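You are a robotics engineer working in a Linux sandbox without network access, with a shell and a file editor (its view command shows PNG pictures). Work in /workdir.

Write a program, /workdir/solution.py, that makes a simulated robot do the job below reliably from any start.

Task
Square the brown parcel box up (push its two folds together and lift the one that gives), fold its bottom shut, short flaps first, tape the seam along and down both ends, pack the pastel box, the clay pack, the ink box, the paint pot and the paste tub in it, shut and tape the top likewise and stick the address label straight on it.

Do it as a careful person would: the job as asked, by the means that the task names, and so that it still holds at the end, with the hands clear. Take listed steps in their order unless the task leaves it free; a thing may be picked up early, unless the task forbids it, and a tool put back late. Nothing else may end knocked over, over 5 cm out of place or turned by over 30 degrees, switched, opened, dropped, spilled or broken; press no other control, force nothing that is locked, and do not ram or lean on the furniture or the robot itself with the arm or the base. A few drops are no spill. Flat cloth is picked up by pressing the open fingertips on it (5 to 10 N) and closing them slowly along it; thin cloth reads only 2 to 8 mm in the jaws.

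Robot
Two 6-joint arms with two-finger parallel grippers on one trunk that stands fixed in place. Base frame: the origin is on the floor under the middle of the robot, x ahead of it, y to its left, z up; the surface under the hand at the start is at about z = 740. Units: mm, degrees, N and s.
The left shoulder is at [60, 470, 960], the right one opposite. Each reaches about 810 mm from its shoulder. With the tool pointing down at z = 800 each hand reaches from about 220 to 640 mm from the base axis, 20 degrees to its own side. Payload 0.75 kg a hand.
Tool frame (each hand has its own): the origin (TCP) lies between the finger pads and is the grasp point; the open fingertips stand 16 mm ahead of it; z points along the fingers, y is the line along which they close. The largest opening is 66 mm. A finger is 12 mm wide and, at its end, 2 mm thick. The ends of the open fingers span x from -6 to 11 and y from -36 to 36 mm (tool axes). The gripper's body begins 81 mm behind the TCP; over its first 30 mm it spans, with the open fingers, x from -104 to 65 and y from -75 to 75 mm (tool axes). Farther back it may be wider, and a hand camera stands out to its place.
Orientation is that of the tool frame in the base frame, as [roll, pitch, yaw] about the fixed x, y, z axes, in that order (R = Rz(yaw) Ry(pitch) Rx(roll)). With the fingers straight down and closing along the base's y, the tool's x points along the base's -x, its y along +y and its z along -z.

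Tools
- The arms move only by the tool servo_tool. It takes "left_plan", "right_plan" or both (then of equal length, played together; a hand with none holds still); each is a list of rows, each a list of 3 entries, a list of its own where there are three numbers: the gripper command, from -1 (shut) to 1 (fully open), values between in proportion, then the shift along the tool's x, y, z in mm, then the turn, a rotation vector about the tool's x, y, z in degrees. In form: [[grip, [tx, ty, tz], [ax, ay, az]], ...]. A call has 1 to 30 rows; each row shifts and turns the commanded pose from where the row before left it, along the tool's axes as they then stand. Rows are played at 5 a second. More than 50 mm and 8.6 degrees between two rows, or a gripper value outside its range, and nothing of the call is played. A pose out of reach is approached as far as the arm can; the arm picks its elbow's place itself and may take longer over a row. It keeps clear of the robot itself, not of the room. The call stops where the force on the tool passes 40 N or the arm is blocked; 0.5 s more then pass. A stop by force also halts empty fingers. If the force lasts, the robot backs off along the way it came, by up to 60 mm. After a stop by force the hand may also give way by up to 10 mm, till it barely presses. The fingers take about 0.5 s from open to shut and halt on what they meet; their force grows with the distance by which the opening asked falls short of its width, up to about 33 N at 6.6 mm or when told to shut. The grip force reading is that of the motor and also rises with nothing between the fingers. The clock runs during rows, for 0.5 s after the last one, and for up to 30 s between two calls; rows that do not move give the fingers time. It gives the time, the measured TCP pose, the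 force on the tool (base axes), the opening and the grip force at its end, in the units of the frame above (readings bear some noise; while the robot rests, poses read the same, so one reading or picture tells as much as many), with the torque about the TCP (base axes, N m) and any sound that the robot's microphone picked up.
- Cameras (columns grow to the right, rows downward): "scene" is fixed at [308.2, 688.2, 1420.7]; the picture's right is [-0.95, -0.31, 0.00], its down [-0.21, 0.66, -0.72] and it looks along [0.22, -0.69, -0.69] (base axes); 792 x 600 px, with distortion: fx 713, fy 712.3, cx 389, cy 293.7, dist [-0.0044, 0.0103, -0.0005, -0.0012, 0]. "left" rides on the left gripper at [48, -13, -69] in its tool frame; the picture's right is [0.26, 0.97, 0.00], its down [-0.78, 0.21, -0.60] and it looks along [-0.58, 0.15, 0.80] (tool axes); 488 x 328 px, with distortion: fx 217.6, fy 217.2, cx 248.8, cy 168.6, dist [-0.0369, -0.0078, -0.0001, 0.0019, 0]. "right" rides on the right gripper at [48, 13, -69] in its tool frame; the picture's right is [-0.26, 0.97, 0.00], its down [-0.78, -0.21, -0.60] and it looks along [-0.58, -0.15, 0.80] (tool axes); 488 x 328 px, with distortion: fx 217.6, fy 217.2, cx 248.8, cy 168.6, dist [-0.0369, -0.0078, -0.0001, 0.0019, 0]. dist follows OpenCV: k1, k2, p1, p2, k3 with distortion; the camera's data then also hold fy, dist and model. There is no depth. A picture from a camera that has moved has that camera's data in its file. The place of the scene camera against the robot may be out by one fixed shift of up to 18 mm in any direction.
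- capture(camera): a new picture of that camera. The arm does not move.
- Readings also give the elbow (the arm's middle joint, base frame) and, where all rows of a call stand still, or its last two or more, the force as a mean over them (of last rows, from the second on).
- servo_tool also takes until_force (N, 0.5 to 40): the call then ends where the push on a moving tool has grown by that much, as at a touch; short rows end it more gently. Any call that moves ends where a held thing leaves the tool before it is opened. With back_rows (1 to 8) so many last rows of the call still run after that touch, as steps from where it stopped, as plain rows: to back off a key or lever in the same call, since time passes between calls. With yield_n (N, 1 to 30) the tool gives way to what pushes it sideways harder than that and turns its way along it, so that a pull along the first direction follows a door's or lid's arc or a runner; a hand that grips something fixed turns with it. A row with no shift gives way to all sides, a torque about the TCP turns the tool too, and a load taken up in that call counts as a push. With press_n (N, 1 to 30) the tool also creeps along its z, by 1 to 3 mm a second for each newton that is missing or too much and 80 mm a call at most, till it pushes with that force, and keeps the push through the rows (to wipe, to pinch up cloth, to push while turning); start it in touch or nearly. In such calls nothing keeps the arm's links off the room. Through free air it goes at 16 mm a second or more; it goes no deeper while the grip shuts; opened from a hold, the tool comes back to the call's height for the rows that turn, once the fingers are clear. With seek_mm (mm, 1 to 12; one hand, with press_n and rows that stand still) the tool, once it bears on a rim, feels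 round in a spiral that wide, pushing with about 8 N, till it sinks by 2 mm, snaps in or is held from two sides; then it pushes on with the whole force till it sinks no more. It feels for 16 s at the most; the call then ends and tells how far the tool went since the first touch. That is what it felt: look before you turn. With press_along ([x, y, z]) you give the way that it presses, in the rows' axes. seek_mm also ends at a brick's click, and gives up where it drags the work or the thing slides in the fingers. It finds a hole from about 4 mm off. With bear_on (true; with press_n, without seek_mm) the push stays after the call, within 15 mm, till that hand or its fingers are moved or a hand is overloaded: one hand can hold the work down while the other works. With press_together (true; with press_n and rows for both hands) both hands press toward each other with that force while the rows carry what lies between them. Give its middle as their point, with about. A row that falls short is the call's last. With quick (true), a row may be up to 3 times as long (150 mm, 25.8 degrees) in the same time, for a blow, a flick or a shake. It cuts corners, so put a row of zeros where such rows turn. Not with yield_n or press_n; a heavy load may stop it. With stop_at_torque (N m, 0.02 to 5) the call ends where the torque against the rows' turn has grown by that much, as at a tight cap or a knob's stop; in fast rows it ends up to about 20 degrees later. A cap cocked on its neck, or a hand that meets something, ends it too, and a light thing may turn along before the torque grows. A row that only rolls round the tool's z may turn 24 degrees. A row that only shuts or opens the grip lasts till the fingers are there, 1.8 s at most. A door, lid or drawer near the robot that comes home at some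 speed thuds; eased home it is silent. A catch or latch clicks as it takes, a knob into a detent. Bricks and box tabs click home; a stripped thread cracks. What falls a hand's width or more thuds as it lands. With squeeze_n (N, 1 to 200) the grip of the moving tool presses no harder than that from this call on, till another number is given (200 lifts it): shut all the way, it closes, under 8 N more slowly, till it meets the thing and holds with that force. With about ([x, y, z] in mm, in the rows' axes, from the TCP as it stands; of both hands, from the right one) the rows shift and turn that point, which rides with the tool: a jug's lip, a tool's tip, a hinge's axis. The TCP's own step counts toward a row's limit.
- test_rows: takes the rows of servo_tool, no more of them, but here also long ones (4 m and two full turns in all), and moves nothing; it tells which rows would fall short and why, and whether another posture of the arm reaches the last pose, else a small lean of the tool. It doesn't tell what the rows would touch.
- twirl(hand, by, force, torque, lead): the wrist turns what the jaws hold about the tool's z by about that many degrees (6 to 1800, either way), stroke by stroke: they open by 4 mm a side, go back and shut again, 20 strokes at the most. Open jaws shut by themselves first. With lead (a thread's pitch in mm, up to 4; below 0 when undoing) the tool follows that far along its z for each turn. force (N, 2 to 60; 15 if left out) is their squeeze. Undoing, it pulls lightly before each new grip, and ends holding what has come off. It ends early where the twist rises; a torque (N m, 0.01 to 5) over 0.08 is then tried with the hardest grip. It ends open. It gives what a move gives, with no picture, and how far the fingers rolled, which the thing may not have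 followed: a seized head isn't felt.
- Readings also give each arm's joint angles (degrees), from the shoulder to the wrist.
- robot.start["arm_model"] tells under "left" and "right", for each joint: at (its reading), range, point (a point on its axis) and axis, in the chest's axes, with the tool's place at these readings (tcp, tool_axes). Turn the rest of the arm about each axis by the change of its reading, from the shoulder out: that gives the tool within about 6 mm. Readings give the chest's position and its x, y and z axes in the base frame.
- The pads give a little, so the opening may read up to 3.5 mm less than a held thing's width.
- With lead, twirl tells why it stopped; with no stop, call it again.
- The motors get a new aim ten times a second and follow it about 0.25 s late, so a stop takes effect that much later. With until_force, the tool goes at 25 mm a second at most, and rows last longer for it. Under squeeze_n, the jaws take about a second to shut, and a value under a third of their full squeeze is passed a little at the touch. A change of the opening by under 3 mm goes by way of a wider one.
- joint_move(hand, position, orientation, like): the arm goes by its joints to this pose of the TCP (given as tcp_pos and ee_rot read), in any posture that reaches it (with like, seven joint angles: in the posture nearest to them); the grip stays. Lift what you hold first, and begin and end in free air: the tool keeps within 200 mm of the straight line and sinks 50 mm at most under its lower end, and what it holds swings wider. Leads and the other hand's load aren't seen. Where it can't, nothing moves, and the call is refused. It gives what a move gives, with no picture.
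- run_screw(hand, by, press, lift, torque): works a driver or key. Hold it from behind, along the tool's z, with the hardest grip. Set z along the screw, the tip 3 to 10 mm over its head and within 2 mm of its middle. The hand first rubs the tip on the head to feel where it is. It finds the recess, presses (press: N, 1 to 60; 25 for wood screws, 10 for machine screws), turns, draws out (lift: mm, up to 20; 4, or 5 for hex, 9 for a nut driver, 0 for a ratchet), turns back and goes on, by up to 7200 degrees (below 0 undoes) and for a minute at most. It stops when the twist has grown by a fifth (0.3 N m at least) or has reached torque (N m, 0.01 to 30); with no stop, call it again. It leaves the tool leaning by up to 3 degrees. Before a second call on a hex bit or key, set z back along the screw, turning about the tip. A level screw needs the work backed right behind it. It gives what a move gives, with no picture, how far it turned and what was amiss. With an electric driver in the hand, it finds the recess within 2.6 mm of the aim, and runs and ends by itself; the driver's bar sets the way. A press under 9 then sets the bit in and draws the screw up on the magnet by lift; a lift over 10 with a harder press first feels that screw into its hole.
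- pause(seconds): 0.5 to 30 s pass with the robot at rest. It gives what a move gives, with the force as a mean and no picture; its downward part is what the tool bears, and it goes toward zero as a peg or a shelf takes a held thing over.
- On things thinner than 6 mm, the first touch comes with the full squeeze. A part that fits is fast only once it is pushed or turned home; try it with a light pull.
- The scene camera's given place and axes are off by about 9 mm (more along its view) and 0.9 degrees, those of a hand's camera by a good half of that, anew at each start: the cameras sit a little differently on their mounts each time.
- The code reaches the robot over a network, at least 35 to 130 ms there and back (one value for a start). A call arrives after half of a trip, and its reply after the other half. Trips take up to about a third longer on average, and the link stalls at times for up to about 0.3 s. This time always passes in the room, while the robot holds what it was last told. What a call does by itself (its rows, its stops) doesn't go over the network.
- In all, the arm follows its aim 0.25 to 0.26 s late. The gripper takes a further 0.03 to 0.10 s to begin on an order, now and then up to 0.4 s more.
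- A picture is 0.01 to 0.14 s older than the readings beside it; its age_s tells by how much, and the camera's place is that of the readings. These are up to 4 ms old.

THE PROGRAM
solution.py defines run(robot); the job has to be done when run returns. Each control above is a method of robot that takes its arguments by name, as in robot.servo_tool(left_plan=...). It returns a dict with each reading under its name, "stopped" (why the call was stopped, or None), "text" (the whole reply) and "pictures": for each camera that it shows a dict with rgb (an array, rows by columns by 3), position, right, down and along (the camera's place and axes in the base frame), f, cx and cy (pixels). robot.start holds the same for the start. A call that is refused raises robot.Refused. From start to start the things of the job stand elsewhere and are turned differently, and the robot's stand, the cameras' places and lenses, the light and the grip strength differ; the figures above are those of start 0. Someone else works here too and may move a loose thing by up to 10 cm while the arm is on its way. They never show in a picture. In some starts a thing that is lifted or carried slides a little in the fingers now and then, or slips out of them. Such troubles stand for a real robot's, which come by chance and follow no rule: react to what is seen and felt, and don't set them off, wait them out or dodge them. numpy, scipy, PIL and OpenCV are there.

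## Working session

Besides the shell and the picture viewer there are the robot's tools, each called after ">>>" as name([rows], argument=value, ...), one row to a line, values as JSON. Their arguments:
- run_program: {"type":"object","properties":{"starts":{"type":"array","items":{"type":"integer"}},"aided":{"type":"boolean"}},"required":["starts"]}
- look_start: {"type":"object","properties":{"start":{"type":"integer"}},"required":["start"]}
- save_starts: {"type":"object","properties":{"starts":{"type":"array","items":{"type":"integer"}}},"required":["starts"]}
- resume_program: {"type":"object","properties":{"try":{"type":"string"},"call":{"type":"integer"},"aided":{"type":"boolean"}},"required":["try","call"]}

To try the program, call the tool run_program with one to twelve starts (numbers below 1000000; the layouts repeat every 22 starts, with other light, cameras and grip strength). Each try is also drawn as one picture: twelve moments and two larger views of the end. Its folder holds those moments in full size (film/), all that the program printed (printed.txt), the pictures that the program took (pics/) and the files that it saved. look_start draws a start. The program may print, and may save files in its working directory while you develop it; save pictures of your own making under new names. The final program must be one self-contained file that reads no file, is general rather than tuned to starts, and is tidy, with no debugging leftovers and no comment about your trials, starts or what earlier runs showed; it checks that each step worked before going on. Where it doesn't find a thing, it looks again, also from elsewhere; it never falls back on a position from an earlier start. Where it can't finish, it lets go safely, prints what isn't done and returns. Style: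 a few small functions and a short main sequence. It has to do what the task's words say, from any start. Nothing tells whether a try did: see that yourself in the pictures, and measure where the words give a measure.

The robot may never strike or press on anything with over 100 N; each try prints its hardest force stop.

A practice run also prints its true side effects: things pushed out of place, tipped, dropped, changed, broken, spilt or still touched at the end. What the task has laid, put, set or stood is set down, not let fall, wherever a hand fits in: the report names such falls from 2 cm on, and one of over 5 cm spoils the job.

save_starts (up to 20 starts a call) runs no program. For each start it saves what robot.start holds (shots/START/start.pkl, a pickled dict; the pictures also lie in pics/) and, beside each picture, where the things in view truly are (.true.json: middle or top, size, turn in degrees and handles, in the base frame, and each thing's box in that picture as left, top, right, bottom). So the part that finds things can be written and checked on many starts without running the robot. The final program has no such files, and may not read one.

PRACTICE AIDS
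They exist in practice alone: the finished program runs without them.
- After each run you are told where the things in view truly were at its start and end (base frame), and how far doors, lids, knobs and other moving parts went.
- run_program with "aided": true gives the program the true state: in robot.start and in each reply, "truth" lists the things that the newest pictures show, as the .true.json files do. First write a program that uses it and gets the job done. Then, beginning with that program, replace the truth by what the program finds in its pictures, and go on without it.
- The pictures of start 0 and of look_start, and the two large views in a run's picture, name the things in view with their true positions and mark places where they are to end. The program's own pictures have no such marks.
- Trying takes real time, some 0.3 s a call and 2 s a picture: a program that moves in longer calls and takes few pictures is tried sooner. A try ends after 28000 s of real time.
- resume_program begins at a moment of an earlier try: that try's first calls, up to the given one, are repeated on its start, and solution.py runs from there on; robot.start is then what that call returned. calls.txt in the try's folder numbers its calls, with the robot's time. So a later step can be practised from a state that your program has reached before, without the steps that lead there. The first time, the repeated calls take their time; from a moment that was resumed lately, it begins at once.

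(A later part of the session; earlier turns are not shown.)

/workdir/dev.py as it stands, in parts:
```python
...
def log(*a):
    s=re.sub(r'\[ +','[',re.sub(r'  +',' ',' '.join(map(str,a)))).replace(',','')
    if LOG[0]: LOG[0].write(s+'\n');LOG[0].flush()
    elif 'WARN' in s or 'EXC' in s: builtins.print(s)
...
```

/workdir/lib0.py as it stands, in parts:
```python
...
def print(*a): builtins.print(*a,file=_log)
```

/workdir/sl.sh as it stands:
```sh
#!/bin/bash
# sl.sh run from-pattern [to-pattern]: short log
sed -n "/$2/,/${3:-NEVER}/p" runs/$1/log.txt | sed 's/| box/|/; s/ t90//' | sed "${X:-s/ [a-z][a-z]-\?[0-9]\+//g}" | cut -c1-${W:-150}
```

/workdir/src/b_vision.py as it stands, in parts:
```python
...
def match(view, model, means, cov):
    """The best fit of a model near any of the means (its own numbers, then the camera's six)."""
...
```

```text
start 69: the program ran to its end; ended at 1095 s after 603 calls; force stops 0; side effects: none; picture: runs/101_start69/film.png
truly, at the start (base frame, mm): brown parcel box middle [399.0, -77.0, 742.0], turned -96.0 degrees; pastel box middle [339.0, 301.0, 757.0], turned 79.0 degrees; brown parcel box inside top [360.0, -73.0, 823.0], turned -96.0 degrees; clay pack middle [409.0, 242.0, 760.0], turned 79.0 degrees; ink box middle [487.0, 222.0, 773.0], turned 79.0 degrees; paint pot middle [429.0, 345.0, 769.0], turned 169.0 degrees; paste tub middle [505.0, 315.0, 764.0], turned 169.0 degrees; address label middle [617.0, -337.0, 815.0], turned -100.0 degrees; brown parcel box left bottom flap middle [320.0, -39.0, 748.0], turned to 0.0 degrees (shut 90.0, open 0.0); brown parcel box front bottom flap middle [313.0, -68.0, 742.0], turned to 0.0 degrees (shut 90.0, open 0.0); goods tray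 middle [418.0, 286.0, 745.0], turned 79.0 degrees; brown parcel box left wall middle [402.0, -47.0, 748.0], turned to 2.0 degrees (shut 90.0, open 0.0); brown parcel box back bottom flap middle [297.0, -227.0, 751.0], turned to 0.0 degrees (shut 90.0, open 0.0); brown parcel box back wall middle [383.0, -236.0, 751.0], turned to 178.0 degrees (shut 90.0, open 0.0); brown parcel box left top flap middle [484.0, -55.0, 748.0], turned to 0.0 degrees (shut 90.0, open 0.0); brown parcel box front top flap middle [485.0, -85.0, 742.0], turned to 0.0 degrees (shut 90.0, open 0.0)
truly, at the end (base frame, mm): brown parcel box middle [402.0, 118.0, 787.0], turned -6.0 degrees; address label middle [396.0, -4.0, 835.0], turned -96.0 degrees; red tape gun middle [454.0, -523.0, 769.0], turned 5.0 degrees; goods tray middle [418.0, 286.0, 745.0], turned 79.0 degrees; brown parcel box front top flap middle [398.0, 78.0, 833.0], turned to 90.1 degrees (shut 90.0, open 0.0); teal t-shirt middle [624.0, -722.0, 775.0]; label feeder middle [643.0, -341.0, 777.0], turned -100.0 degrees; brown parcel box left top flap middle [323.0, 45.0, 829.0], turned to 89.8 degrees (shut 90.0, open 0.0); brown parcel box left wall middle [283.0, 49.0, 787.0], turned to 89.5 degrees (shut 90.0, open 0.0); brown parcel box right top flap middle [465.0, 29.0, 829.0], turned to 89.8 degrees (shut 90.0, open 0.0); brown parcel box back top flap middle [390.0, -4.0, 833.0], turned to 90.0 degrees (shut 90.0, open 0.0); brown parcel box right wall middle [505.0, 25.0, 787.0], turned to 89.5 degrees (shut 90.0, open 0.0)
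truly, parts that move: brown parcel box left bottom flap turns from 90 (shut) to 0 (open) degrees: 0 at the start, 0 to 114.6 on the way, 89.7 at the end; brown parcel box front bottom flap turns from 90 (shut) to 0 (open) degrees: 0 at the start, -4.3 to 90.3 on the way, 90 at the end; brown parcel box left wall turns from 90 (shut) to 0 (open) degrees: 2 at the start, 2 to 123.1 on the way, 89.5 at the end; brown parcel box back bottom flap turns from 90 (shut) to 0 (open) degrees: 0 at the start, -9.8 to 90.3 on the way, 90 at the end; brown parcel box back wall turns from 90 (shut) to 0 (open) degrees: 178 at the start, 56.9 to 178 on the way, 90.5 at the end; brown parcel box left top flap turns from 90 (shut) to 0 (open) degrees: 0 at the start, -1.5 to 107.6 on the way, 89.8 at the end; brown parcel box front top flap turns from 90 (shut) to 0 (open) degrees: 0 at the start, 0 to 90.3 on the way, 90.1 at the end; brown parcel box right bottom flap turns from 90 (shut) to 0 (open) degrees: -0 at the start, -1.6 to 108.2 on the way, 89.7 at the end
Letting go to look again: the ink box does not reach the floor of the box.
DONE 1900s

start 71: the program ran to its end; ended at 1026 s after 540 calls; force stops 0; side effects: none; picture: runs/101_start71/film.png
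truly, at the start (base frame, mm): brown parcel box middle [470.0, -33.0, 742.0], turned -109.0 degrees; pastel box middle [528.0, 401.0, 757.0], turned -46.0 degrees; brown parcel box inside top [432.0, -21.0, 823.0], turned -109.0 degrees; clay pack middle [439.0, 378.0, 760.0], turned -46.0 degrees; ink box middle [378.0, 326.0, 773.0], turned -46.0 degrees; paint pot middle [512.0, 302.0, 769.0], turned 44.0 degrees; paste tub middle [444.0, 257.0, 764.0], turned 44.0 degrees; address label middle [682.0, -229.0, 815.0], turned -84.0 degrees; brown parcel box back bottom flap middle [337.0, -157.0, 751.0], turned to 0.0 degrees (shut 90.0, open 0.0); brown parcel box front bottom flap middle [388.0, -6.0, 742.0], turned to 0.0 degrees (shut 90.0, open 0.0); brown parcel box left bottom flap middle [402.0, 22.0, 748.0], turned to 0.0 degrees (shut 90.0, open 0.0); brown parcel box back wall middle [419.0, -185.0, 751.0], turned to 178.0 degrees (shut 90.0, open 0.0); brown parcel box left wall middle [480.0, -5.0, 748.0], turned to 2.0 degrees (shut 90.0, open 0.0); goods tray middle [471.0, 345.0, 745.0], turned -46.0 degrees; brown parcel box back top flap middle [501.0, -212.0, 751.0], turned to 0.0 degrees (shut 90.0, open 0.0); brown parcel box front top flap middle [552.0, -61.0, 742.0], turned to 0.0 degrees (shut 90.0, open 0.0)
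truly, at the end (base frame, mm): brown parcel box middle [403.0, 121.0, 787.0], turned -6.0 degrees; address label middle [398.0, -1.0, 835.0], turned -96.0 degrees; red tape gun middle [510.0, -431.0, 769.0], turned -16.0 degrees; brown parcel box front top flap middle [399.0, 81.0, 833.0], turned to 90.1 degrees (shut 90.0, open 0.0); goods tray middle [471.0, 345.0, 745.0], turned -46.0 degrees; brown parcel box left top flap middle [325.0, 48.0, 829.0], turned to 89.8 degrees (shut 90.0, open 0.0); teal t-shirt middle [674.0, -670.0, 775.0]; brown parcel box left wall middle [284.0, 51.0, 787.0], turned to 89.0 degrees (shut 90.0, open 0.0); label feeder middle [708.0, -226.0, 777.0], turned -84.0 degrees; brown parcel box right top flap middle [466.0, 32.0, 829.0], turned to 89.9 degrees (shut 90.0, open 0.0); brown parcel box back top flap middle [393.0, -1.0, 833.0], turned to 90.0 degrees (shut 90.0, open 0.0); brown parcel box right wall middle [507.0, 28.0, 787.0], turned to 89.0 degrees (shut 90.0, open 0.0); brown parcel box back wall middle [389.0, -42.0, 787.0], turned to 91.0 degrees (shut 90.0, open 0.0)
truly, parts that move: brown parcel box back bottom flap turns from 90 (shut) to 0 (open) degrees: 0 at the start, -10.5 to 90.3 on the way, 90 at the end; brown parcel box front bottom flap turns from 90 (shut) to 0 (open) degrees: 0 at the start, -4.7 to 90.3 on the way, 90 at the end; brown parcel box left bottom flap turns from 90 (shut) to 0 (open) degrees: 0 at the start, 0 to 111.9 on the way, 89.7 at the end; brown parcel box back wall turns from 90 (shut) to 0 (open) degrees: 178 at the start, 57.1 to 178 on the way, 91 at the end; brown parcel box left wall turns from 90 (shut) to 0 (open) degrees: 2 at the start, 2 to 122.9 on the way, 89 at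 the end; brown parcel box back top flap turns from 90 (shut) to 0 (open) degrees: 0 at the start, -7.8 to 90.3 on the way, 90 at the end; brown parcel box front top flap turns from 90 (shut) to 0 (open) degrees: 0 at the start, -3.8 to 90.3 on the way, 90.1 at the end; brown parcel box right top flap turns from 90 (shut) to 0 (open) degrees: -0 at the start, -0 to 109.7 on the way, 89.9 at the end
DONE 1610s

start 77: the program ran to its end; ended at 851 s after 448 calls; force stops 0; side effects: none; picture: runs/101_start77/film.png
truly, at the start (base frame, mm): brown parcel box middle [465.0, -25.0, 742.0], turned -90.0 degrees; pastel box middle [524.0, 411.0, 757.0], turned 19.0 degrees; brown parcel box inside top [425.0, -25.0, 823.0], turned -90.0 degrees; clay pack middle [508.0, 320.0, 760.0], turned 19.0 degrees; ink box middle [529.0, 243.0, 773.0], turned 19.0 degrees; paint pot middle [607.0, 355.0, 769.0], turned 109.0 degrees; paste tub middle [619.0, 274.0, 764.0], turned 109.0 degrees; address label middle [679.0, -180.0, 815.0], turned -90.0 degrees; brown parcel box front bottom flap middle [379.0, -25.0, 742.0], turned to 0.0 degrees (shut 90.0, open 0.0); brown parcel box left bottom flap middle [383.0, 5.0, 748.0], turned to 0.0 degrees (shut 90.0, open 0.0); brown parcel box back bottom flap middle [379.0, -185.0, 751.0], turned to 0.0 degrees (shut 90.0, open 0.0); brown parcel box left wall middle [465.0, 5.0, 748.0], turned to 2.0 degrees (shut 90.0, open 0.0); brown parcel box back wall middle [465.0, -185.0, 751.0], turned to 178.0 degrees (shut 90.0, open 0.0); goods tray middle [550.0, 335.0, 745.0], turned 19.0 degrees; brown parcel box left top flap middle [547.0, 5.0, 748.0], turned to 0.0 degrees (shut 90.0, open 0.0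); brown parcel box front top flap middle [551.0, -25.0, 742.0], turned to 0.0 degrees (shut 90.0, open 0.0)
truly, at the end (base frame, mm): brown parcel box middle [453.0, 4.0, 866.0], turned 146.0 degrees; pastel box middle [524.0, 411.0, 757.0], turned 19.0 degrees; brown parcel box inside top [407.0, -63.0, 906.0], turned 146.0 degrees; clay pack middle [508.0, 320.0, 760.0], turned 19.0 degrees; ink box middle [529.0, 243.0, 773.0], turned 19.0 degrees; paint pot middle [607.0, 355.0, 769.0], turned 109.0 degrees; paste tub middle [619.0, 274.0, 764.0], turned 109.0 degrees; address label middle [679.0, -180.0, 815.0], turned -90.0 degrees; brown parcel box left bottom flap middle [466.0, -102.0, 908.0], turned to 90.0 degrees (shut 90.0, open 0.0); brown parcel box left wall middle [499.0, -125.0, 866.0], turned to 89.1 degrees (shut 90.0, open 0.0); brown parcel box right wall middle [313.0, -1.0, 866.0], turned to 89.1 degrees (shut 90.0, open 0.0); brown parcel box right bottom flap middle [347.0, -24.0, 908.0], turned to 90.0 degrees (shut 90.0, open 0.0); brown parcel box back bottom flap middle [382.0, -96.0, 913.0], turned to 89.3 degrees (shut 90.0, open 0.0); brown parcel box front bottom flap middle [430.0, -29.0, 912.0], turned to 90.3 degrees (shut 90.0, open 0.0); brown parcel box back wall middle [360.0, -130.0, 866.0], turned to 90.9 degrees (shut 90.0, open 0.0); brown parcel box left top flap middle [499.0, -125.0, 784.0], turned to 0.0 degrees (shut 90.0, open 0.0)
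truly, parts that move: brown parcel box front bottom flap turns from 90 (shut) to 0 (open) degrees: 0 at the start, -4.3 to 90.3 on the way, 90.3 at the end; brown parcel box left bottom flap turns from 90 (shut) to 0 (open) degrees: 0 at the start, 0 to 113.9 on the way, 90 at the end; brown parcel box back bottom flap turns from 90 (shut) to 0 (open) degrees: 0 at the start, -9.6 to 90.3 on the way, 89.3 at the end; brown parcel box left wall turns from 90 (shut) to 0 (open) degrees: 2 at the start, 2 to 123.4 on the way, 89.1 at the end; brown parcel box back wall turns from 90 (shut) to 0 (open) degrees: 178 at the start, 56.6 to 178 on the way, 90.9 at the end; brown parcel box left top flap turns from 90 (shut) to 0 (open) degrees: 0 at the start, 0 to 0 on the way, 0 at the end; brown parcel box front top flap turns from 90 (shut) to 0 (open) degrees: 0 at the start, -2.1 to 2.9 on the way, 2.5 at the end; brown parcel box back top flap turns from 90 (shut) to 0 (open) degrees: 0 at the start, -3.1 to 2.7 on the way, -0.5 at the end
EXC tape_bottom Trouble('the tape does not stick from end to end')

start 78: the program ran to its end; ended at 1063 s after 548 calls; force stops 0; side effects: none; picture: runs/101_start78/film.png
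truly, at the start (base frame, mm): pastel box middle [510.0, 388.0, 757.0], turned 9.0 degrees; brown parcel box inside top [460.0, -77.0, 823.0], turned -86.0 degrees; clay pack middle [477.0, 302.0, 760.0], turned 9.0 degrees; ink box middle [484.0, 222.0, 773.0], turned 9.0 degrees; paint pot middle [581.0, 318.0, 769.0], turned 99.0 degrees; paste tub middle [578.0, 236.0, 764.0], turned 99.0 degrees; address label middle [682.0, -255.0, 815.0], turned -83.0 degrees; brown parcel box left bottom flap middle [416.0, -50.0, 748.0], turned to 0.0 degrees (shut 90.0, open 0.0); brown parcel box front bottom flap middle [414.0, -81.0, 742.0], turned to 0.0 degrees (shut 90.0, open 0.0); brown parcel box left wall middle [498.0, -45.0, 748.0], turned to 2.0 degrees (shut 90.0, open 0.0); brown parcel box back bottom flap middle [425.0, -240.0, 751.0], turned to 0.0 degrees (shut 90.0, open 0.0); brown parcel box back wall middle [511.0, -234.0, 751.0], turned to 178.0 degrees (shut 90.0, open 0.0); brown parcel box left top flap middle [580.0, -39.0, 748.0], turned to 0.0 degrees (shut 90.0, open 0.0); brown parcel box front top flap middle [586.0, -68.0, 742.0], turned to 0.0 degrees (shut 90.0, open 0.0); brown parcel box back top flap middle [598.0, -228.0, 751.0], turned to 0.0 degrees (shut 90.0, open 0.0); red tape gun middle [459.0, -426.0, 769.0], turned 16.0 degrees
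truly, at the end (base frame, mm): brown parcel box middle [401.0, 110.0, 787.0], turned -4.0 degrees; address label middle [400.0, -11.0, 835.0], turned -94.0 degrees; red tape gun middle [464.0, -424.0, 769.0], turned 15.0 degrees; brown parcel box front top flap middle [398.0, 70.0, 833.0], turned to 90.1 degrees (shut 90.0, open 0.0); brown parcel box left top flap middle [326.0, 34.0, 829.0], turned to 89.8 degrees (shut 90.0, open 0.0); goods tray middle [522.0, 309.0, 745.0], turned 9.0 degrees; brown parcel box left wall middle [285.0, 36.0, 787.0], turned to 88.9 degrees (shut 90.0, open 0.0); label feeder middle [708.0, -252.0, 777.0], turned -83.0 degrees; brown parcel box right top flap middle [468.0, 23.0, 829.0], turned to 89.8 degrees (shut 90.0, open 0.0); teal t-shirt middle [674.0, -670.0, 775.0]; brown parcel box back top flap middle [395.0, -12.0, 833.0], turned to 90.1 degrees (shut 90.0, open 0.0); brown parcel box back wall middle [393.0, -53.0, 787.0], turned to 91.1 degrees (shut 90.0, open 0.0); brown parcel box right wall middle [508.0, 21.0, 787.0], turned to 88.9 degrees (shut 90.0, open 0.0)
truly, parts that move: brown parcel box left bottom flap turns from 90 (shut) to 0 (open) degrees: 0 at the start, 0 to 113 on the way, 89.7 at the end; brown parcel box front bottom flap turns from 90 (shut) to 0 (open) degrees: 0 at the start, -4.4 to 90.3 on the way, 90 at the end; brown parcel box left wall turns from 90 (shut) to 0 (open) degrees: 2 at the start, 2 to 123.9 on the way, 88.9 at the end; brown parcel box back bottom flap turns from 90 (shut) to 0 (open) degrees: 0 at the start, -9.9 to 90.3 on the way, 90 at the end; brown parcel box back wall turns from 90 (shut) to 0 (open) degrees: 178 at the start, 56.1 to 178 on the way, 91.1 at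 the end; brown parcel box left top flap turns from 90 (shut) to 0 (open) degrees: 0 at the start, -1 to 108.6 on the way, 89.8 at the end; brown parcel box front top flap turns from 90 (shut) to 0 (open) degrees: 0 at the start, -2.2 to 90.3 on the way, 90.1 at the end; brown parcel box back top flap turns from 90 (shut) to 0 (open) degrees: 0 at the start, -3.1 to 90.3 on the way, 90.1 at the end
DONE 1672s

start 82: the program ran to its end; ended at 981 s after 536 calls; force stops 0; side effects: none; picture: runs/101_start82/film.png
truly, at the start (base frame, mm): brown parcel box middle [465.0, -25.0, 742.0], turned -90.0 degrees; pastel box middle [394.0, 222.0, 757.0], turned 172.0 degrees; brown parcel box inside top [425.0, -25.0, 823.0], turned -90.0 degrees; clay pack middle [450.0, 295.0, 760.0], turned 172.0 degrees; ink box middle [465.0, 374.0, 773.0], turned 172.0 degrees; paint pot middle [346.0, 309.0, 769.0], turned -98.0 degrees; paste tub middle [371.0, 386.0, 764.0], turned -98.0 degrees; address label middle [679.0, -180.0, 815.0], turned -90.0 degrees; goods tray middle [405.0, 301.0, 745.0], turned 172.0 degrees; brown parcel box left bottom flap middle [383.0, 5.0, 748.0], turned to 0.0 degrees (shut 90.0, open 0.0); brown parcel box front bottom flap middle [379.0, -25.0, 742.0], turned to 0.0 degrees (shut 90.0, open 0.0); brown parcel box back bottom flap middle [379.0, -185.0, 751.0], turned to 0.0 degrees (shut 90.0, open 0.0); brown parcel box left wall middle [465.0, 5.0, 748.0], turned to 2.0 degrees (shut 90.0, open 0.0); brown parcel box right bottom flap middle [383.0, -215.0, 745.0], turned to -0.0 degrees (shut 90.0, open 0.0); brown parcel box left top flap middle [547.0, 5.0, 748.0], turned to 0.0 degrees (shut 90.0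, open 0.0); brown parcel box back wall middle [465.0, -185.0, 751.0], turned to 178.0 degrees (shut 90.0, open 0.0)
truly, at the end (base frame, mm): brown parcel box middle [404.0, 121.0, 787.0], turned -7.0 degrees; address label middle [395.0, 2.0, 835.0], turned -96.0 degrees; red tape gun middle [497.0, -384.0, 769.0], turned -2.0 degrees; goods tray middle [405.0, 301.0, 745.0], turned 172.0 degrees; brown parcel box front top flap middle [399.0, 81.0, 833.0], turned to 90.1 degrees (shut 90.0, open 0.0); brown parcel box left top flap middle [325.0, 49.0, 829.0], turned to 89.9 degrees (shut 90.0, open 0.0); teal t-shirt middle [674.0, -620.0, 775.0]; brown parcel box left wall middle [284.0, 53.0, 787.0], turned to 89.3 degrees (shut 90.0, open 0.0); label feeder middle [705.0, -180.0, 777.0], turned -90.0 degrees; brown parcel box right top flap middle [466.0, 31.0, 829.0], turned to 89.9 degrees (shut 90.0, open 0.0); brown parcel box back wall middle [386.0, -41.0, 787.0], turned to 90.7 degrees (shut 90.0, open 0.0); brown parcel box back top flap middle [391.0, -1.0, 833.0], turned to 90.0 degrees (shut 90.0, open 0.0); brown parcel box right wall middle [506.0, 27.0, 787.0], turned to 89.3 degrees (shut 90.0, open 0.0)
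truly, parts that move: brown parcel box left bottom flap turns from 90 (shut) to 0 (open) degrees: 0 at the start, 0 to 115 on the way, 89.7 at the end; brown parcel box front bottom flap turns from 90 (shut) to 0 (open) degrees: 0 at the start, -4.5 to 90.3 on the way, 90 at the end; brown parcel box back bottom flap turns from 90 (shut) to 0 (open) degrees: 0 at the start, -11 to 90.3 on the way, 90 at the end; brown parcel box left wall turns from 90 (shut) to 0 (open) degrees: 2 at the start, 2 to 124.5 on the way, 89.3 at the end; brown parcel box right bottom flap turns from 90 (shut) to 0 (open) degrees: -0 at the start, -0.7 to 107 on the way, 89.7 at the end; brown parcel box left top flap turns from 90 (shut) to 0 (open) degrees: 0 at the start, 0 to 106.8 on the way, 89.9 at the end; brown parcel box back wall turns from 90 (shut) to 0 (open) degrees: 178 at the start, 55.5 to 178 on the way, 90.7 at the end; brown parcel box right wall turns from 90 (shut) to 0 (open) degrees: 2 at the start, 2 to 124.5 on the way, 89.3 at the end
DONE 1536s

start 85: the program ran to its end; ended at 926 s after 551 calls; force stops 0; side effects: pc paint was dropped, not set down; picture: runs/101_start85/film.png
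truly, at the start (base frame, mm): brown parcel box middle [502.0, -69.0, 742.0], turned -89.0 degrees; pastel box middle [452.0, 281.0, 757.0], turned 121.0 degrees; brown parcel box inside top [463.0, -69.0, 823.0], turned -89.0 degrees; clay pack middle [544.0, 283.0, 760.0], turned 121.0 degrees; ink box middle [615.0, 320.0, 773.0], turned 121.0 degrees; paint pot middle [491.0, 374.0, 769.0], turned -149.0 degrees; paste tub middle [567.0, 401.0, 764.0], turned -149.0 degrees; address label middle [679.0, -230.0, 815.0], turned -90.0 degrees; brown parcel box left bottom flap middle [420.0, -39.0, 748.0], turned to 0.0 degrees (shut 90.0, open 0.0); brown parcel box front bottom flap middle [416.0, -70.0, 742.0], turned to 0.0 degrees (shut 90.0, open 0.0); brown parcel box back bottom flap middle [418.0, -229.0, 751.0], turned to 0.0 degrees (shut 90.0, open 0.0); brown parcel box left wall middle [502.0, -38.0, 748.0], turned to 2.0 degrees (shut 90.0, open 0.0); brown parcel box right bottom flap middle [422.0, -260.0, 745.0], turned to -0.0 degrees (shut 90.0, open 0.0); brown parcel box back wall middle [504.0, -228.0, 751.0], turned to 178.0 degrees (shut 90.0, open 0.0); brown parcel box right wall middle [505.0, -259.0, 745.0], turned to 2.0 degrees (shut 90.0, open 0.0); goods tray middle [521.0, 322.0, 745.0], turned 121.0 degrees
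truly, at the end (base frame, mm): brown parcel box middle [417.0, 94.0, 788.0], turned -25.0 degrees; pastel box middle [358.0, 11.0, 759.0], turned 107.0 degrees; brown parcel box inside top [382.0, 20.0, 748.0], turned -25.0 degrees; clay pack middle [442.0, 17.0, 762.0], turned -163.0 degrees; ink box middle [425.0, -55.0, 775.0], turned 111.0 degrees; paint pot middle [419.0, 147.0, 763.0], turned -174.0 degrees; paste tub middle [567.0, 401.0, 764.0], turned -150.0 degrees; address label middle [679.0, -230.0, 815.0], turned -90.0 degrees; brown parcel box front top flap middle [416.0, 92.0, 875.0], turned to 1.3 degrees (shut 90.0, open 0.0); brown parcel box left top flap middle [281.0, 67.0, 870.0], turned to -0.8 degrees (shut 90.0, open 0.0); brown parcel box back top flap middle [348.0, -56.0, 874.0], turned to -1.2 degrees (shut 90.0, open 0.0); brown parcel box right top flap middle [483.0, -29.0, 870.0], turned to 0.3 degrees (shut 90.0, open 0.0); brown parcel box left wall middle [281.0, 67.0, 788.0], turned to 89.3 degrees (shut 90.0, open 0.0); brown parcel box back wall middle [348.0, -55.0, 787.0], turned to 90.7 degrees (shut 90.0, open 0.0); brown parcel box left bottom flap middle [318.0, 50.0, 746.0], turned to 89.9 degrees (shut 90.0, open 0.0); brown parcel box front bottom flap middle [399.0, 57.0, 742.0], turned to 90.1 degrees (shut 90.0, open 0.0)
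truly, parts that move: brown parcel box left bottom flap turns from 90 (shut) to 0 (open) degrees: 0 at the start, 0 to 118.4 on the way, 89.9 at the end; brown parcel box front bottom flap turns from 90 (shut) to 0 (open) degrees: 0 at the start, -4.5 to 90.3 on the way, 90.1 at the end; brown parcel box back bottom flap turns from 90 (shut) to 0 (open) degrees: 0 at the start, -10.5 to 90.3 on the way, 89.7 at the end; brown parcel box left wall turns from 90 (shut) to 0 (open) degrees: 2 at the start, 2 to 124.7 on the way, 89.3 at the end; brown parcel box right bottom flap turns from 90 (shut) to 0 (open) degrees: -0 at the start, -1.5 to 105.4 on the way, 89.8 at the end; brown parcel box back wall turns from 90 (shut) to 0 (open) degrees: 178 at the start, 55.3 to 178 on the way, 90.7 at the end; brown parcel box right wall turns from 90 (shut) to 0 (open) degrees: 2 at the start, 2 to 124.7 on the way, 89.3 at the end; brown parcel box right top flap turns from 90 (shut) to 0 (open) degrees: -0 at the start, -0.1 to 0.3 on the way, 0.3 at the end
Letting go to look again: stopped in row 6 (left hand): the held thing left the tool; the commanded pose is now the measured one.
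Letting go to look again: I cannot find the paint pot.
Letting go to look again: I cannot find the paint pot.
Letting go to look again: I cannot find the paint pot.
Letting go to look again: I cannot find the paint pot.
EXC pack Trouble('I cannot get the paint pot into the box')

start 86: the program ran to its end; ended at 1025 s after 558 calls; force stops 1, the hardest at 40 N; side effects: none; picture: runs/101_start86/film.png
truly, at the start (base frame, mm): brown parcel box middle [456.0, 25.0, 742.0], turned -101.0 degrees; pastel box middle [408.0, 384.0, 757.0], turned 18.0 degrees; brown parcel box inside top [418.0, 33.0, 823.0], turned -101.0 degrees; clay pack middle [389.0, 294.0, 760.0], turned 18.0 degrees; ink box middle [409.0, 216.0, 773.0], turned 18.0 degrees; paint pot middle [490.0, 325.0, 769.0], turned 108.0 degrees; paste tub middle [499.0, 245.0, 764.0], turned 108.0 degrees; address label middle [687.0, -177.0, 815.0], turned -62.0 degrees; brown parcel box back bottom flap middle [341.0, -115.0, 751.0], turned to 0.0 degrees (shut 90.0, open 0.0); brown parcel box back wall middle [426.0, -132.0, 751.0], turned to 178.0 degrees (shut 90.0, open 0.0); brown parcel box front bottom flap middle [372.0, 42.0, 742.0], turned to 0.0 degrees (shut 90.0, open 0.0); brown parcel box left bottom flap middle [381.0, 70.0, 748.0], turned to 0.0 degrees (shut 90.0, open 0.0); brown parcel box back top flap middle [510.0, -149.0, 751.0], turned to 0.0 degrees (shut 90.0, open 0.0); brown parcel box left wall middle [462.0, 55.0, 748.0], turned to 2.0 degrees (shut 90.0, open 0.0); brown parcel box front top flap middle [541.0, 8.0, 742.0], turned to 0.0 degrees (shut 90.0, open 0.0); brown parcel box left top flap middle [543.0, 39.0, 748.0],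 turned to 0.0 degrees (shut 90.0, open 0.0)
truly, at the end (base frame, mm): brown parcel box middle [402.0, 119.0, 787.0], turned -6.0 degrees; address label middle [404.0, -3.0, 836.0], turned -98.0 degrees; red tape gun middle [495.0, -339.0, 769.0], turned 2.0 degrees; goods tray middle [433.0, 309.0, 745.0], turned 17.0 degrees; brown parcel box front top flap middle [398.0, 79.0, 833.0], turned to 90.1 degrees (shut 90.0, open 0.0); brown parcel box left top flap middle [324.0, 45.0, 829.0], turned to 89.8 degrees (shut 90.0, open 0.0); brown parcel box back wall middle [388.0, -44.0, 787.0], turned to 90.9 degrees (shut 90.0, open 0.0); label feeder middle [710.0, -165.0, 777.0], turned -62.0 degrees; teal t-shirt middle [674.0, -570.0, 775.0]; brown parcel box back top flap middle [392.0, -4.0, 833.0], turned to 90.1 degrees (shut 90.0, open 0.0); brown parcel box left wall middle [284.0, 48.0, 787.0], turned to 89.1 degrees (shut 90.0, open 0.0); brown parcel box right top flap middle [466.0, 30.0, 829.0], turned to 89.8 degrees (shut 90.0, open 0.0); brown parcel box front bottom flap middle [398.0, 79.0, 742.0], turned to 90.0 degrees (shut 90.0, open 0.0); brown parcel box right wall middle [506.0, 27.0, 787.0], turned to 89.1 degrees (shut 90.0, open 0.0)
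truly, parts that move: brown parcel box back bottom flap turns from 90 (shut) to 0 (open) degrees: 0 at the start, -11.7 to 90.3 on the way, 90 at the end; brown parcel box back wall turns from 90 (shut) to 0 (open) degrees: 178 at the start, 57.3 to 178 on the way, 90.9 at the end; brown parcel box front bottom flap turns from 90 (shut) to 0 (open) degrees: 0 at the start, -5.1 to 90.3 on the way, 90 at the end; brown parcel box left bottom flap turns from 90 (shut) to 0 (open) degrees: 0 at the start, 0 to 116 on the way, 89.7 at the end; brown parcel box back top flap turns from 90 (shut) to 0 (open) degrees: 0 at the start, -7.5 to 90.3 on the way, 90.1 at the end; brown parcel box left wall turns from 90 (shut) to 0 (open) degrees: 2 at the start, 2 to 122.7 on the way, 89.1 at the end; brown parcel box front top flap turns from 90 (shut) to 0 (open) degrees: 0 at the start, -0.3 to 90.3 on the way, 90.1 at the end; brown parcel box left top flap turns from 90 (shut) to 0 (open) degrees: 0 at the start, -0.5 to 108.2 on the way, 89.8 at the end
Letting go to look again: stopped in row 2 (left hand): the force on the tool passed its limit at 40 N (the readings are from after the stop); the commanded pose is now the measured one.
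DONE 1588s

start 87: the program ran to its end; ended at 800 s after 421 calls; force stops 1, the hardest at 40 N; side effects: pc carton back is still touched; picture: runs/101_start87/film.png
truly, at the start (base frame, mm): pastel box middle [458.0, 379.0, 757.0], turned 53.0 degrees; brown parcel box inside top [462.0, 15.0, 823.0], turned -123.0 degrees; clay pack middle [494.0, 295.0, 760.0], turned 53.0 degrees; ink box middle [555.0, 242.0, 773.0], turned 53.0 degrees; paint pot middle [558.0, 378.0, 769.0], turned 143.0 degrees; paste tub middle [612.0, 318.0, 764.0], turned 143.0 degrees; address label middle [688.0, -206.0, 815.0], turned -88.0 degrees; brown parcel box back bottom flap middle [337.0, -95.0, 751.0], turned to 0.0 degrees (shut 90.0, open 0.0); brown parcel box right bottom flap middle [324.0, -122.0, 745.0], turned to -0.0 degrees (shut 90.0, open 0.0); brown parcel box back wall middle [409.0, -141.0, 751.0], turned to 178.0 degrees (shut 90.0, open 0.0); brown parcel box right wall middle [393.0, -167.0, 745.0], turned to 2.0 degrees (shut 90.0, open 0.0); brown parcel box front bottom flap middle [423.0, 40.0, 742.0], turned to 0.0 degrees (shut 90.0, open 0.0); brown parcel box left bottom flap middle [443.0, 63.0, 748.0], turned to 0.0 degrees (shut 90.0, open 0.0); brown parcel box left wall middle [512.0, 19.0, 748.0], turned to 2.0 degrees (shut 90.0, open 0.0); brown parcel box back top flap middle [482.0, -188.0, 751.0], turned to 0.0 degrees (shut 90.0, open 0.0); brown parcel box right top flap middle [462.0, -211.0, 745.0], turned to -0.0 degrees (shut 90.0, open 0.0)
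truly, at the end (base frame, mm): brown parcel box middle [452.0, 4.0, 787.0], turned -31.0 degrees; pastel box middle [387.0, -67.0, 758.0], turned 103.0 degrees; clay pack middle [472.0, -72.0, 761.0], turned 13.0 degrees; ink box middle [448.0, -138.0, 775.0], turned -74.0 degrees; paint pot middle [368.0, 12.0, 770.0], turned 140.0 degrees; paste tub middle [322.0, -65.0, 766.0], turned 80.0 degrees; address label middle [688.0, -206.0, 815.0], turned -88.0 degrees; brown parcel box back wall middle [370.0, -138.0, 788.0], turned to 91.0 degrees (shut 90.0, open 0.0); brown parcel box back top flap middle [370.0, -138.0, 874.0], turned to -0.6 degrees (shut 90.0, open 0.0); brown parcel box front top flap middle [452.0, 3.0, 874.0], turned to 0.7 degrees (shut 90.0, open 0.0); brown parcel box front bottom flap middle [431.0, -31.0, 742.0], turned to 90.1 degrees (shut 90.0, open 0.0); brown parcel box back bottom flap middle [391.0, -103.0, 742.0], turned to 89.8 degrees (shut 90.0, open 0.0); brown parcel box left bottom flap middle [350.0, -30.0, 746.0], turned to 89.8 degrees (shut 90.0, open 0.0); brown parcel box left wall middle [315.0, -10.0, 788.0], turned to 89.0 degrees (shut 90.0, open 0.0); brown parcel box right bottom flap middle [472.0, -104.0, 746.0], turned to 89.8 degrees (shut 90.0, open 0.0); brown parcel box left top flap middle [315.0, -9.0, 870.0], turned to -0.5 degrees (shut 90.0, open 0.0)
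truly, parts that move: brown parcel box back bottom flap turns from 90 (shut) to 0 (open) degrees: 0 at the start, -10.8 to 90.3 on the way, 89.8 at the end; brown parcel box right bottom flap turns from 90 (shut) to 0 (open) degrees: -0 at the start, -0.7 to 109 on the way, 89.8 at the end; brown parcel box back wall turns from 90 (shut) to 0 (open) degrees: 178 at the start, 56.2 to 178 on the way, 91 at the end; brown parcel box right wall turns from 90 (shut) to 0 (open) degrees: 2 at the start, 2 to 123.8 on the way, 89 at the end; brown parcel box front bottom flap turns from 90 (shut) to 0 (open) degrees: 0 at the start, -4.9 to 90.3 on the way, 90.1 at the end; brown parcel box left bottom flap turns from 90 (shut) to 0 (open) degrees: 0 at the start, 0 to 114.9 on the way, 89.8 at the end; brown parcel box left wall turns from 90 (shut) to 0 (open) degrees: 2 at the start, 2 to 123.8 on the way, 89 at the end; brown parcel box back top flap turns from 90 (shut) to 0 (open) degrees: 0 at the start, -3.5 to 3.2 on the way, -0.6 at the end
EXC to_shutting Trouble('stopped in row 3 (left hand): the force on the tool passed its limit at 40 N (the readings are from after the s

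start 89: the program ran to its end; ended at 1074 s after 575 calls; force stops 0; side effects: none; picture: runs/101_start89/film.png
truly, at the start (base frame, mm): brown parcel box middle [467.0, 56.0, 742.0], turned -96.0 degrees; pastel box middle [410.0, 336.0, 757.0], turned 94.0 degrees; brown parcel box inside top [428.0, 60.0, 823.0], turned -96.0 degrees; clay pack middle [493.0, 296.0, 760.0], turned 94.0 degrees; ink box middle [573.0, 296.0, 773.0], turned 94.0 degrees; paint pot middle [486.0, 401.0, 769.0], turned -176.0 degrees; paste tub middle [567.0, 391.0, 764.0], turned -176.0 degrees; address label middle [705.0, -191.0, 815.0], turned -78.0 degrees; goods tray middle [490.0, 341.0, 745.0], turned 94.0 degrees; brown parcel box back bottom flap middle [364.0, -94.0, 751.0], turned to 0.0 degrees (shut 90.0, open 0.0); brown parcel box right bottom flap middle [365.0, -124.0, 745.0], turned to -0.0 degrees (shut 90.0, open 0.0); brown parcel box front bottom flap middle [382.0, 65.0, 742.0], turned to 0.0 degrees (shut 90.0, open 0.0); brown parcel box back wall middle [450.0, -103.0, 751.0], turned to 178.0 degrees (shut 90.0, open 0.0); brown parcel box left bottom flap middle [389.0, 95.0, 748.0], turned to 0.0 degrees (shut 90.0, open 0.0); brown parcel box right wall middle [447.0, -133.0, 745.0], turned to 2.0 degrees (shut 90.0, open 0.0); brown parcel box left wall middle [471.0, 86.0, 748.0], turned to 2.0 degrees (shut 90.0, open 0.0)
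truly, at the end (base frame, mm): brown parcel box middle [405.0, 115.0, 787.0], turned -5.0 degrees; address label middle [403.0, -6.0, 835.0], turned -95.0 degrees; red tape gun middle [544.0, -392.0, 769.0], turned -16.0 degrees; brown parcel box front top flap middle [401.0, 75.0, 833.0], turned to 90.1 degrees (shut 90.0, open 0.0); goods tray middle [490.0, 341.0, 745.0], turned 94.0 degrees; brown parcel box left top flap middle [328.0, 41.0, 829.0], turned to 89.8 degrees (shut 90.0, open 0.0); label feeder middle [731.0, -185.0, 777.0], turned -78.0 degrees; teal t-shirt middle [724.0, -620.0, 775.0]; brown parcel box left wall middle [288.0, 44.0, 787.0], turned to 88.7 degrees (shut 90.0, open 0.0); brown parcel box right top flap middle [470.0, 26.0, 829.0], turned to 89.8 degrees (shut 90.0, open 0.0); brown parcel box back top flap middle [397.0, -7.0, 833.0], turned to 90.0 degrees (shut 90.0, open 0.0); brown parcel box back wall middle [393.0, -48.0, 787.0], turned to 91.3 degrees (shut 90.0, open 0.0); brown parcel box right wall middle [510.0, 23.0, 787.0], turned to 88.7 degrees (shut 90.0, open 0.0)
truly, parts that move: brown parcel box back bottom flap turns from 90 (shut) to 0 (open) degrees: 0 at the start, -9.5 to 90.3 on the way, 90 at the end; brown parcel box right bottom flap turns from 90 (shut) to 0 (open) degrees: -0 at the start, -0.8 to 108.1 on the way, 89.7 at the end; brown parcel box front bottom flap turns from 90 (shut) to 0 (open) degrees: 0 at the start, -5.2 to 90.3 on the way, 90 at the end; brown parcel box back wall turns from 90 (shut) to 0 (open) degrees: 178 at the start, 56.9 to 178 on the way, 91.3 at the end; brown parcel box left bottom flap turns from 90 (shut) to 0 (open) degrees: 0 at the start, 0 to 116.1 on the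 way, 89.7 at the end; brown parcel box right wall turns from 90 (shut) to 0 (open) degrees: 2 at the start, 2 to 123.1 on the way, 88.7 at the end; brown parcel box left wall turns from 90 (shut) to 0 (open) degrees: 2 at the start, 2 to 123.1 on the way, 88.7 at the end; brown parcel box right top flap turns from 90 (shut) to 0 (open) degrees: -0 at the start, -0 to 110 on the way, 89.8 at the end
Letting go to look again: stopped in row 3 (right hand): the held thing left the tool; the commanded pose is now the measured one.
DONE 1641s
```

```bash
cd /workdir && cp -r src /tmp/src_101 && cat > t22.py <<'E'
import sys,re
for d in sys.argv[2:]:
    o='';on=False
    for l in open(f'runs/{d}/log.txt'):
        m=re.match(r'#(\d+) (\w+):(\d+) .*? w([\d.]+).*RO\[(.*?)\] p(\d+).*foot(-?\d+) t(\d+) y(-?\d+) b(-?\d+) bu(-?\d+)',l)
        if m:
            u,v,z=m[5].split()
            if m[2]=='along_the_seam' and int(m[3])>=9: o+=f'\n{d[-2:]} #{m[1]} S{m[6]} b{m[10]} bu{m[11]}:';on=True
            elif on and (m[2]=='press' or m[2]=='down_the_near_end' and int(m[3])>=11): o+=f' {u},{z}/{float(m[4])-22:.1f} f{m[7]} t{m[8][1:]} y{m[9]};'
            elif m[2]=='cut_off': o+='c'
        elif 'heard' in l and on: o+=''.join(w[0].upper() for w in re.findall('rip|snap|thud',l))
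        elif 'NOTE tape' in l: o+=l[-22:-1]
        elif 'return_gun' in l: on=False
    print('\n'.join(o.strip().split('\n')[:int(sys.argv[1])]))
E
python3 t22.py 2 101_start{51,77,61,58} | cut -c1-520; for s in 51 58 61 69 71 77 78 82 85 86 87 89; do echo -n "$s $(grep -m1 -oE ' p[0-9]+ ld' runs/101_start$s/log.txt) "; grep "NOTE tape" runs/101_start$s/log.txt | sed -E 's/.*\] \[\[/[/' | tr '\n' ' '; echo; done
```

```text
51 #170 S21 b-1 bu2: -125,-13/-0.2 f-37 t1 y-2; -121,-12/-0.1 f-41 t2 y-3; -121,-17/0.1 f-46 t2 y-3; -121,-18/0.3 f-46 t2 y-3; -121,-24/0.3 f-52 t2 y-4; -121,-32/0.3 f-60 t1 y-5; -120,-42/0.5 f-72 t2 y-6; -116,-21/1.4 f-59 t3 y-8; -119,-19/1.9 f-50 t2 y-9; -121,-19/2.1 f-45 t1 y-10; -122,-23/2.1 f-46 t0 y-9; -122,-33/2.1 f-56 t0 y-10; -122,-41/2.1 f-64 t0 y-10;cccSccc58. 0. 24.] [[] [48]]
51 #250 S21 b-1 bu9: -125,-13/-0.1 f-39 t0 y-2; -114,-10/0.0 f-38 t0 y-3; -109,-18/0.9 f-56 t1 y-6; -112,-18/0.9 f-50 t2 y-8; -112,-28/1.2 f-60 t2 y-9; -114,-36/1.2 f-63 t2 y-9; -114,-41/1.2 f-68 t1 y-9; -113,-22/1.3 f-50 t2 y-10; -113,-21/1.3 f-48 t2 y-11; -113,-20/1.1 f-48 t2 y-11; -111,-22/1.1 f-53 t3 y-11; -111,-33/1.2 f-65 t4 y-12; -111,-41/1.2 f-72 t4 y-13;ccSccc
77 #172 S23 b1 bu7: -125,-11/-0.4 f-34 t2 y1; -122,-10/-0.3 f-37 t3 y1; -122,-11/0.1 f-40 t3 y0; -122,-14/0.3 f-41 t3 y0; -121,-24/0.7 f-53 t3 y-3; -122,-34/1.2 f-61 t2 y-4; -124,-40/1.3 f-62 t1 y-4; -122,-17/1.7 f-42 t2 y-6; -123,-16/2.0 f-38 t2 y-7; -124,-16/2.1 f-37 t2 y-7; -124,-22/1.9 f-41 t1 y-7; -123,-30/1.9 f-50 t1 y-7; -123,-38/1.9 f-58 t1 y-7;cccSccc1. -0. 15.] [[] [60]]
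77 #252 S23 b0 bu8: -125,-10/-0.4 f-32 t2 y-1; -122,-8/-0.1 f-35 t4 y-3; -123,-12/0.1 f-38 t3 y-4; -123,-16/0.4 f-41 t3 y-5; -122,-23/1.0 f-50 t3 y-7; -122,-33/1.4 f-57 t2 y-9; -123,-39/1.8 f-60 t2 y-10; -121,-19/2.1 f-41 t2 y-12; -121,-15/2.2 f-35 t2 y-13; -122,-15/2.2 f-34 t2 y-13; -121,-20/2.3 f-40 t2 y-14; -120,-31/2.4 f-50 t2 y-15; -120,-40/2.4 f-58 t2 y-15;ccSccc60. 0. 22.] [[] [60]]
61 #173 S24 b-0 bu0: -124,-13/-0.1 f-36 t2 y-0;R -120,-14/0.0 f-44 t4 y-2; -115,-17/0.9 f-56 t5 y-6; -117,-20/1.6 f-56 t5 y-7; -120,-27/1.8 f-55 t4 y-8; -121,-33/1.8 f-58 t3 y-8; -121,-40/1.8 f-66 t3 y-8; -119,-24/2.0 f-52 t4 y-10; -119,-19/2.2 f-46 t4 y-10; -119,-20/2.3 f-45 t4 y-10; -119,-24/2.6 f-49 t4 y-11; -120,-34/2.6 f-57 t3 y-12; -119,-38/2.6 f-61 t3 y-12;ccSccc 53. 23.] [[40] [60]]
61 #482 S24 b0 bu1: -121,-12/-0.1 f-36 t2 y0; -110,-13/0.8 f-53 t4 y-7; -110,-18/1.3 f-54 t4 y-12; -109,-20/2.1 f-53 t3 y-14; -109,-25/2.4 f-52 t2 y-17; -109,-31/2.8 f-57 t2 y-18; -109,-40/3.1 f-62 t1 y-18; -105,-20/3.7 f-42 t0 y-22; -105,-19/4.4 f-38 t9 y-23; -103,-17/4.6 f-38 t9 y-24; -102,-17/4.7 f-38 t9 y-23; -102,-31/5.0 f-53 t8 y-24; -101,-33/5.0 f-55 t8 y-24;Sccccc. 0. 24.] [[88] [84]]
58 #150 S24 b0 bu2: -132,-13/-0.4 f-35 t4 y3; -130,-11/0.1 f-37 t4 y2;R -132,-15/0.2 f-37 t3 y2; -132,-18/0.3 f-39 t2 y2; -131,-27/0.7 f-48 t2 y1; -132,-34/0.5 f-51 t1 y0;R -131,-40/0.5 f-61 t1 y0;cccSccc 57. 15.] [[52] [60]]
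58 #423 S24 b0 bu2: -131,-12/-0.1 f-36 t3 y2;R -129,-8/0.1 f-37 t4 y1; -129,-11/0.6 f-39 t3 y1; -130,-13/0.9 f-39 t1 y1; -131,-23/0.9 f-46 t0 y1; -129,-30/1.2 f-56 t0 y0;R -131,-38/1.5 f-62 t9 y0;SRSRccccSc 45. 17.] [[84] [88]]
51  p21 ld [] [48]] [] [68]] 
58  p24 ld [52] [60]] [84] [88]] 
61  p24 ld [40] [60]] [88] [84]] [88] [80]] 
69  p25 ld [56] [60]] [88] [88]] 
71  p29 ld [56] [64]] [88] [88]] 
77  p23 ld [] [60]] [] [60]] [] [64]] [] [64]] 
78  p22 ld [56] [44]] [88] [88]] 
82  p31 ld [60] [64]] [88] [88]] 
85  p32 ld [52] [44]] 
86  p33 ld [56] [64]] [88] [88]] 
87  p31 ld [56] [64]] 
89  p26 ld [60] [44]] [88] [88]] 
```

```bash
cd /workdir && W=200 ./sl.sh 101_start87 "== to_shutting" | grep -v AFRESH | tail -9; echo; grep -B7 -m1 "PRINT" runs/101_start86/log.txt | grep -v AFRESH | cut -c1-170; echo;  grep -B12 -m1 "PRINT" runs/101_start85/log.txt | grep -v "AFRESH\|TEXT" | cut -c1-110; echo; grep -B6 -m1 "PRINT" runs/101_start89/log.txt | grep -v "AFRESH\|TEXT" | cut -c1-120
```

```text
#415 clasp:3 t792 l:[402 125 798] e[1 -1 3] F[-2 0 2] w65.7 r:[312 -57 796] e[-2 1 1] F[-2 -1 1] w0.0 |[414 98 787] y-26
#416 clasp:4 t793 l:[403 125 795] e[1 -1 0] F[0 0 1] w65.7 r:[314 -57 793] e[0 1 -2] F[0 1 2] w0.0 |[414 98 787] y-26
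#417 clasp:4 t794 l:[401 127 794] e[0 1 -1] F[4 -3 -2] w65.7 r:[315 -58 797] e[0 -1 2] F[2 2 -4] w0.0 |[414 98 787] y-26
#418 clasp:5 t796 l:[395 114 796] e[0 1 1] F[5 8 -4] w66.0 r:[327 -46 797] e[6 -2 2] F[-5 -11 1] w0.0 |[418 101 788] y-25
#419 slide_box:6 t798 l:[440 22 799] e[5 1 4] F[-3 12 0] w66.0 r:[352 -129 798] e[6 -1 2] F[0 -5 -6] w0.0 |[459 6 790] y-32
 #420 stopped in row 3 (left hand): the force on the tool passed its limit at 40 N (the readings are from after the stop); the commanded pose is now the measured one
 TEXT [('left_joint angles' [33.0 57.6 0.0 59.6 57.9 69.5 -111.6]) ('right_joint angles' [32.4 26.9 0.0 130.7 113.4 41.6 28.3])]
#420 unclasp:1 t800 l:[434 19 800] e[0 0 0] F[-1 1 0] w65.7 r:[345 -132 801] e[0 0 0] F[-4 -3 3] w0.0 |[452 4 787] y-31
EXC Trouble('stopped in row 3 (left hand): the force on the tool passed its limit at 40 N (the readings are from after the stop); the commanded pose is now the measured one') ['to_shutting:1720' 'slid

 fit pastel_box #232 left ok q0.65 n39 s15 x[398.5 362. 19.4] err[-0.5 4. 0.4] 0.0s
#233 pick_good:14 t443 l:[409 362 767] e[11 1 13] F[4 2 23] w65.7 | box[413 101 787] y-26 t90 fb90 lb90 lw89
 #234 stopped in row 2 (left hand): the force on the tool passed its limit at 40 N (the readings are from after the stop); the commanded pose is now the measured one
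 TEXT [('left_joint angles' [10.2 31.2 0.0 104.2 14.8 59.4 -154.0]) ('right_joint angles' [12.7 -8.5 0.0 135.5 90.6 66.5 42.8])]
#234 pick_good:15 t444 l:[410 362 767] e[0 0 0] F[0 0 3] w65.8 | box[413 101 787] y-26 t90 fb90 lb90 lw89
 PRINT Letting go to look again: stopped in row 2 (left hand): the force on the tool passed its limit at 40 N (the readings are from after the stop); the commanded pose i

#400 pick_good:15 t729 l:[485 379 773] e[0 1 -2] F[3 -1 -4] w66.1 | box[417 94 788] y-25 t90 fb90 rw89
#401 pick_good:15 t730 l:[486 377 776] e[1 0 1] F[-1 0 -2] w66.1 | box[417 94 788] y-25 t90 fb90 rw89
#402 pick_good:16 t732 l:[487 377 776] e[2 -1 2] F[1 -1 0] w38.2 | box[417 94 788] y-25 t90 fb90 rw89
#403 pick_good:19 t733 l:[487 375 814] e[2 -2 0] F[1 -1 -4] w38.2 | box[417 94 788] y-25 t90 fb90 rw89
#404 pick_good:20 t735 l:[484 379 985] e[-1 1 -2] F[1 0 -3] w38.2 | box[417 94 788] y-25 t90 bb90 rw89
 fit OPEN_BOX #405 right ok q0.82 n99 s56 x[377.1 26.5 -23.4] err[-4.5 6.1 1.6] 0.1s
 #406 heard: thud
 #406 stopped in row 6 (left hand): the held thing left the tool; the commanded pose is now the measured one
#406 put_in:5 t736 l:[463 246 987] e[0 0 0] F[7 -4 1] w0.0 | box[417 94 788] y-25 t90 fb90 lw89
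 PRINT Letting go to look again: stopped in row 6 (left hand): the held thing left the tool; the commanded pos

#490 return_gun:3 t891 F[0 0 2] w22.9 RO[428 -226 -22] p27 ld[0 0 0] gun[290 -247 -45] foot-98 t25 y25 b0 bu-1
 #491 stopped in row 3 (right hand): the held thing left the tool; the commanded pose is now the measured one
#491 return_gun:5 t892 r:[515 -394 871] e[0 0 0] F[-1 0 -2] w0.0 | box[447 10 787] y-29 t90 bt90 rt90 rw89
 PRINT Letting go to look again: stopped in row 3 (right hand): the held thing left the tool; the commanded pose is now 
```

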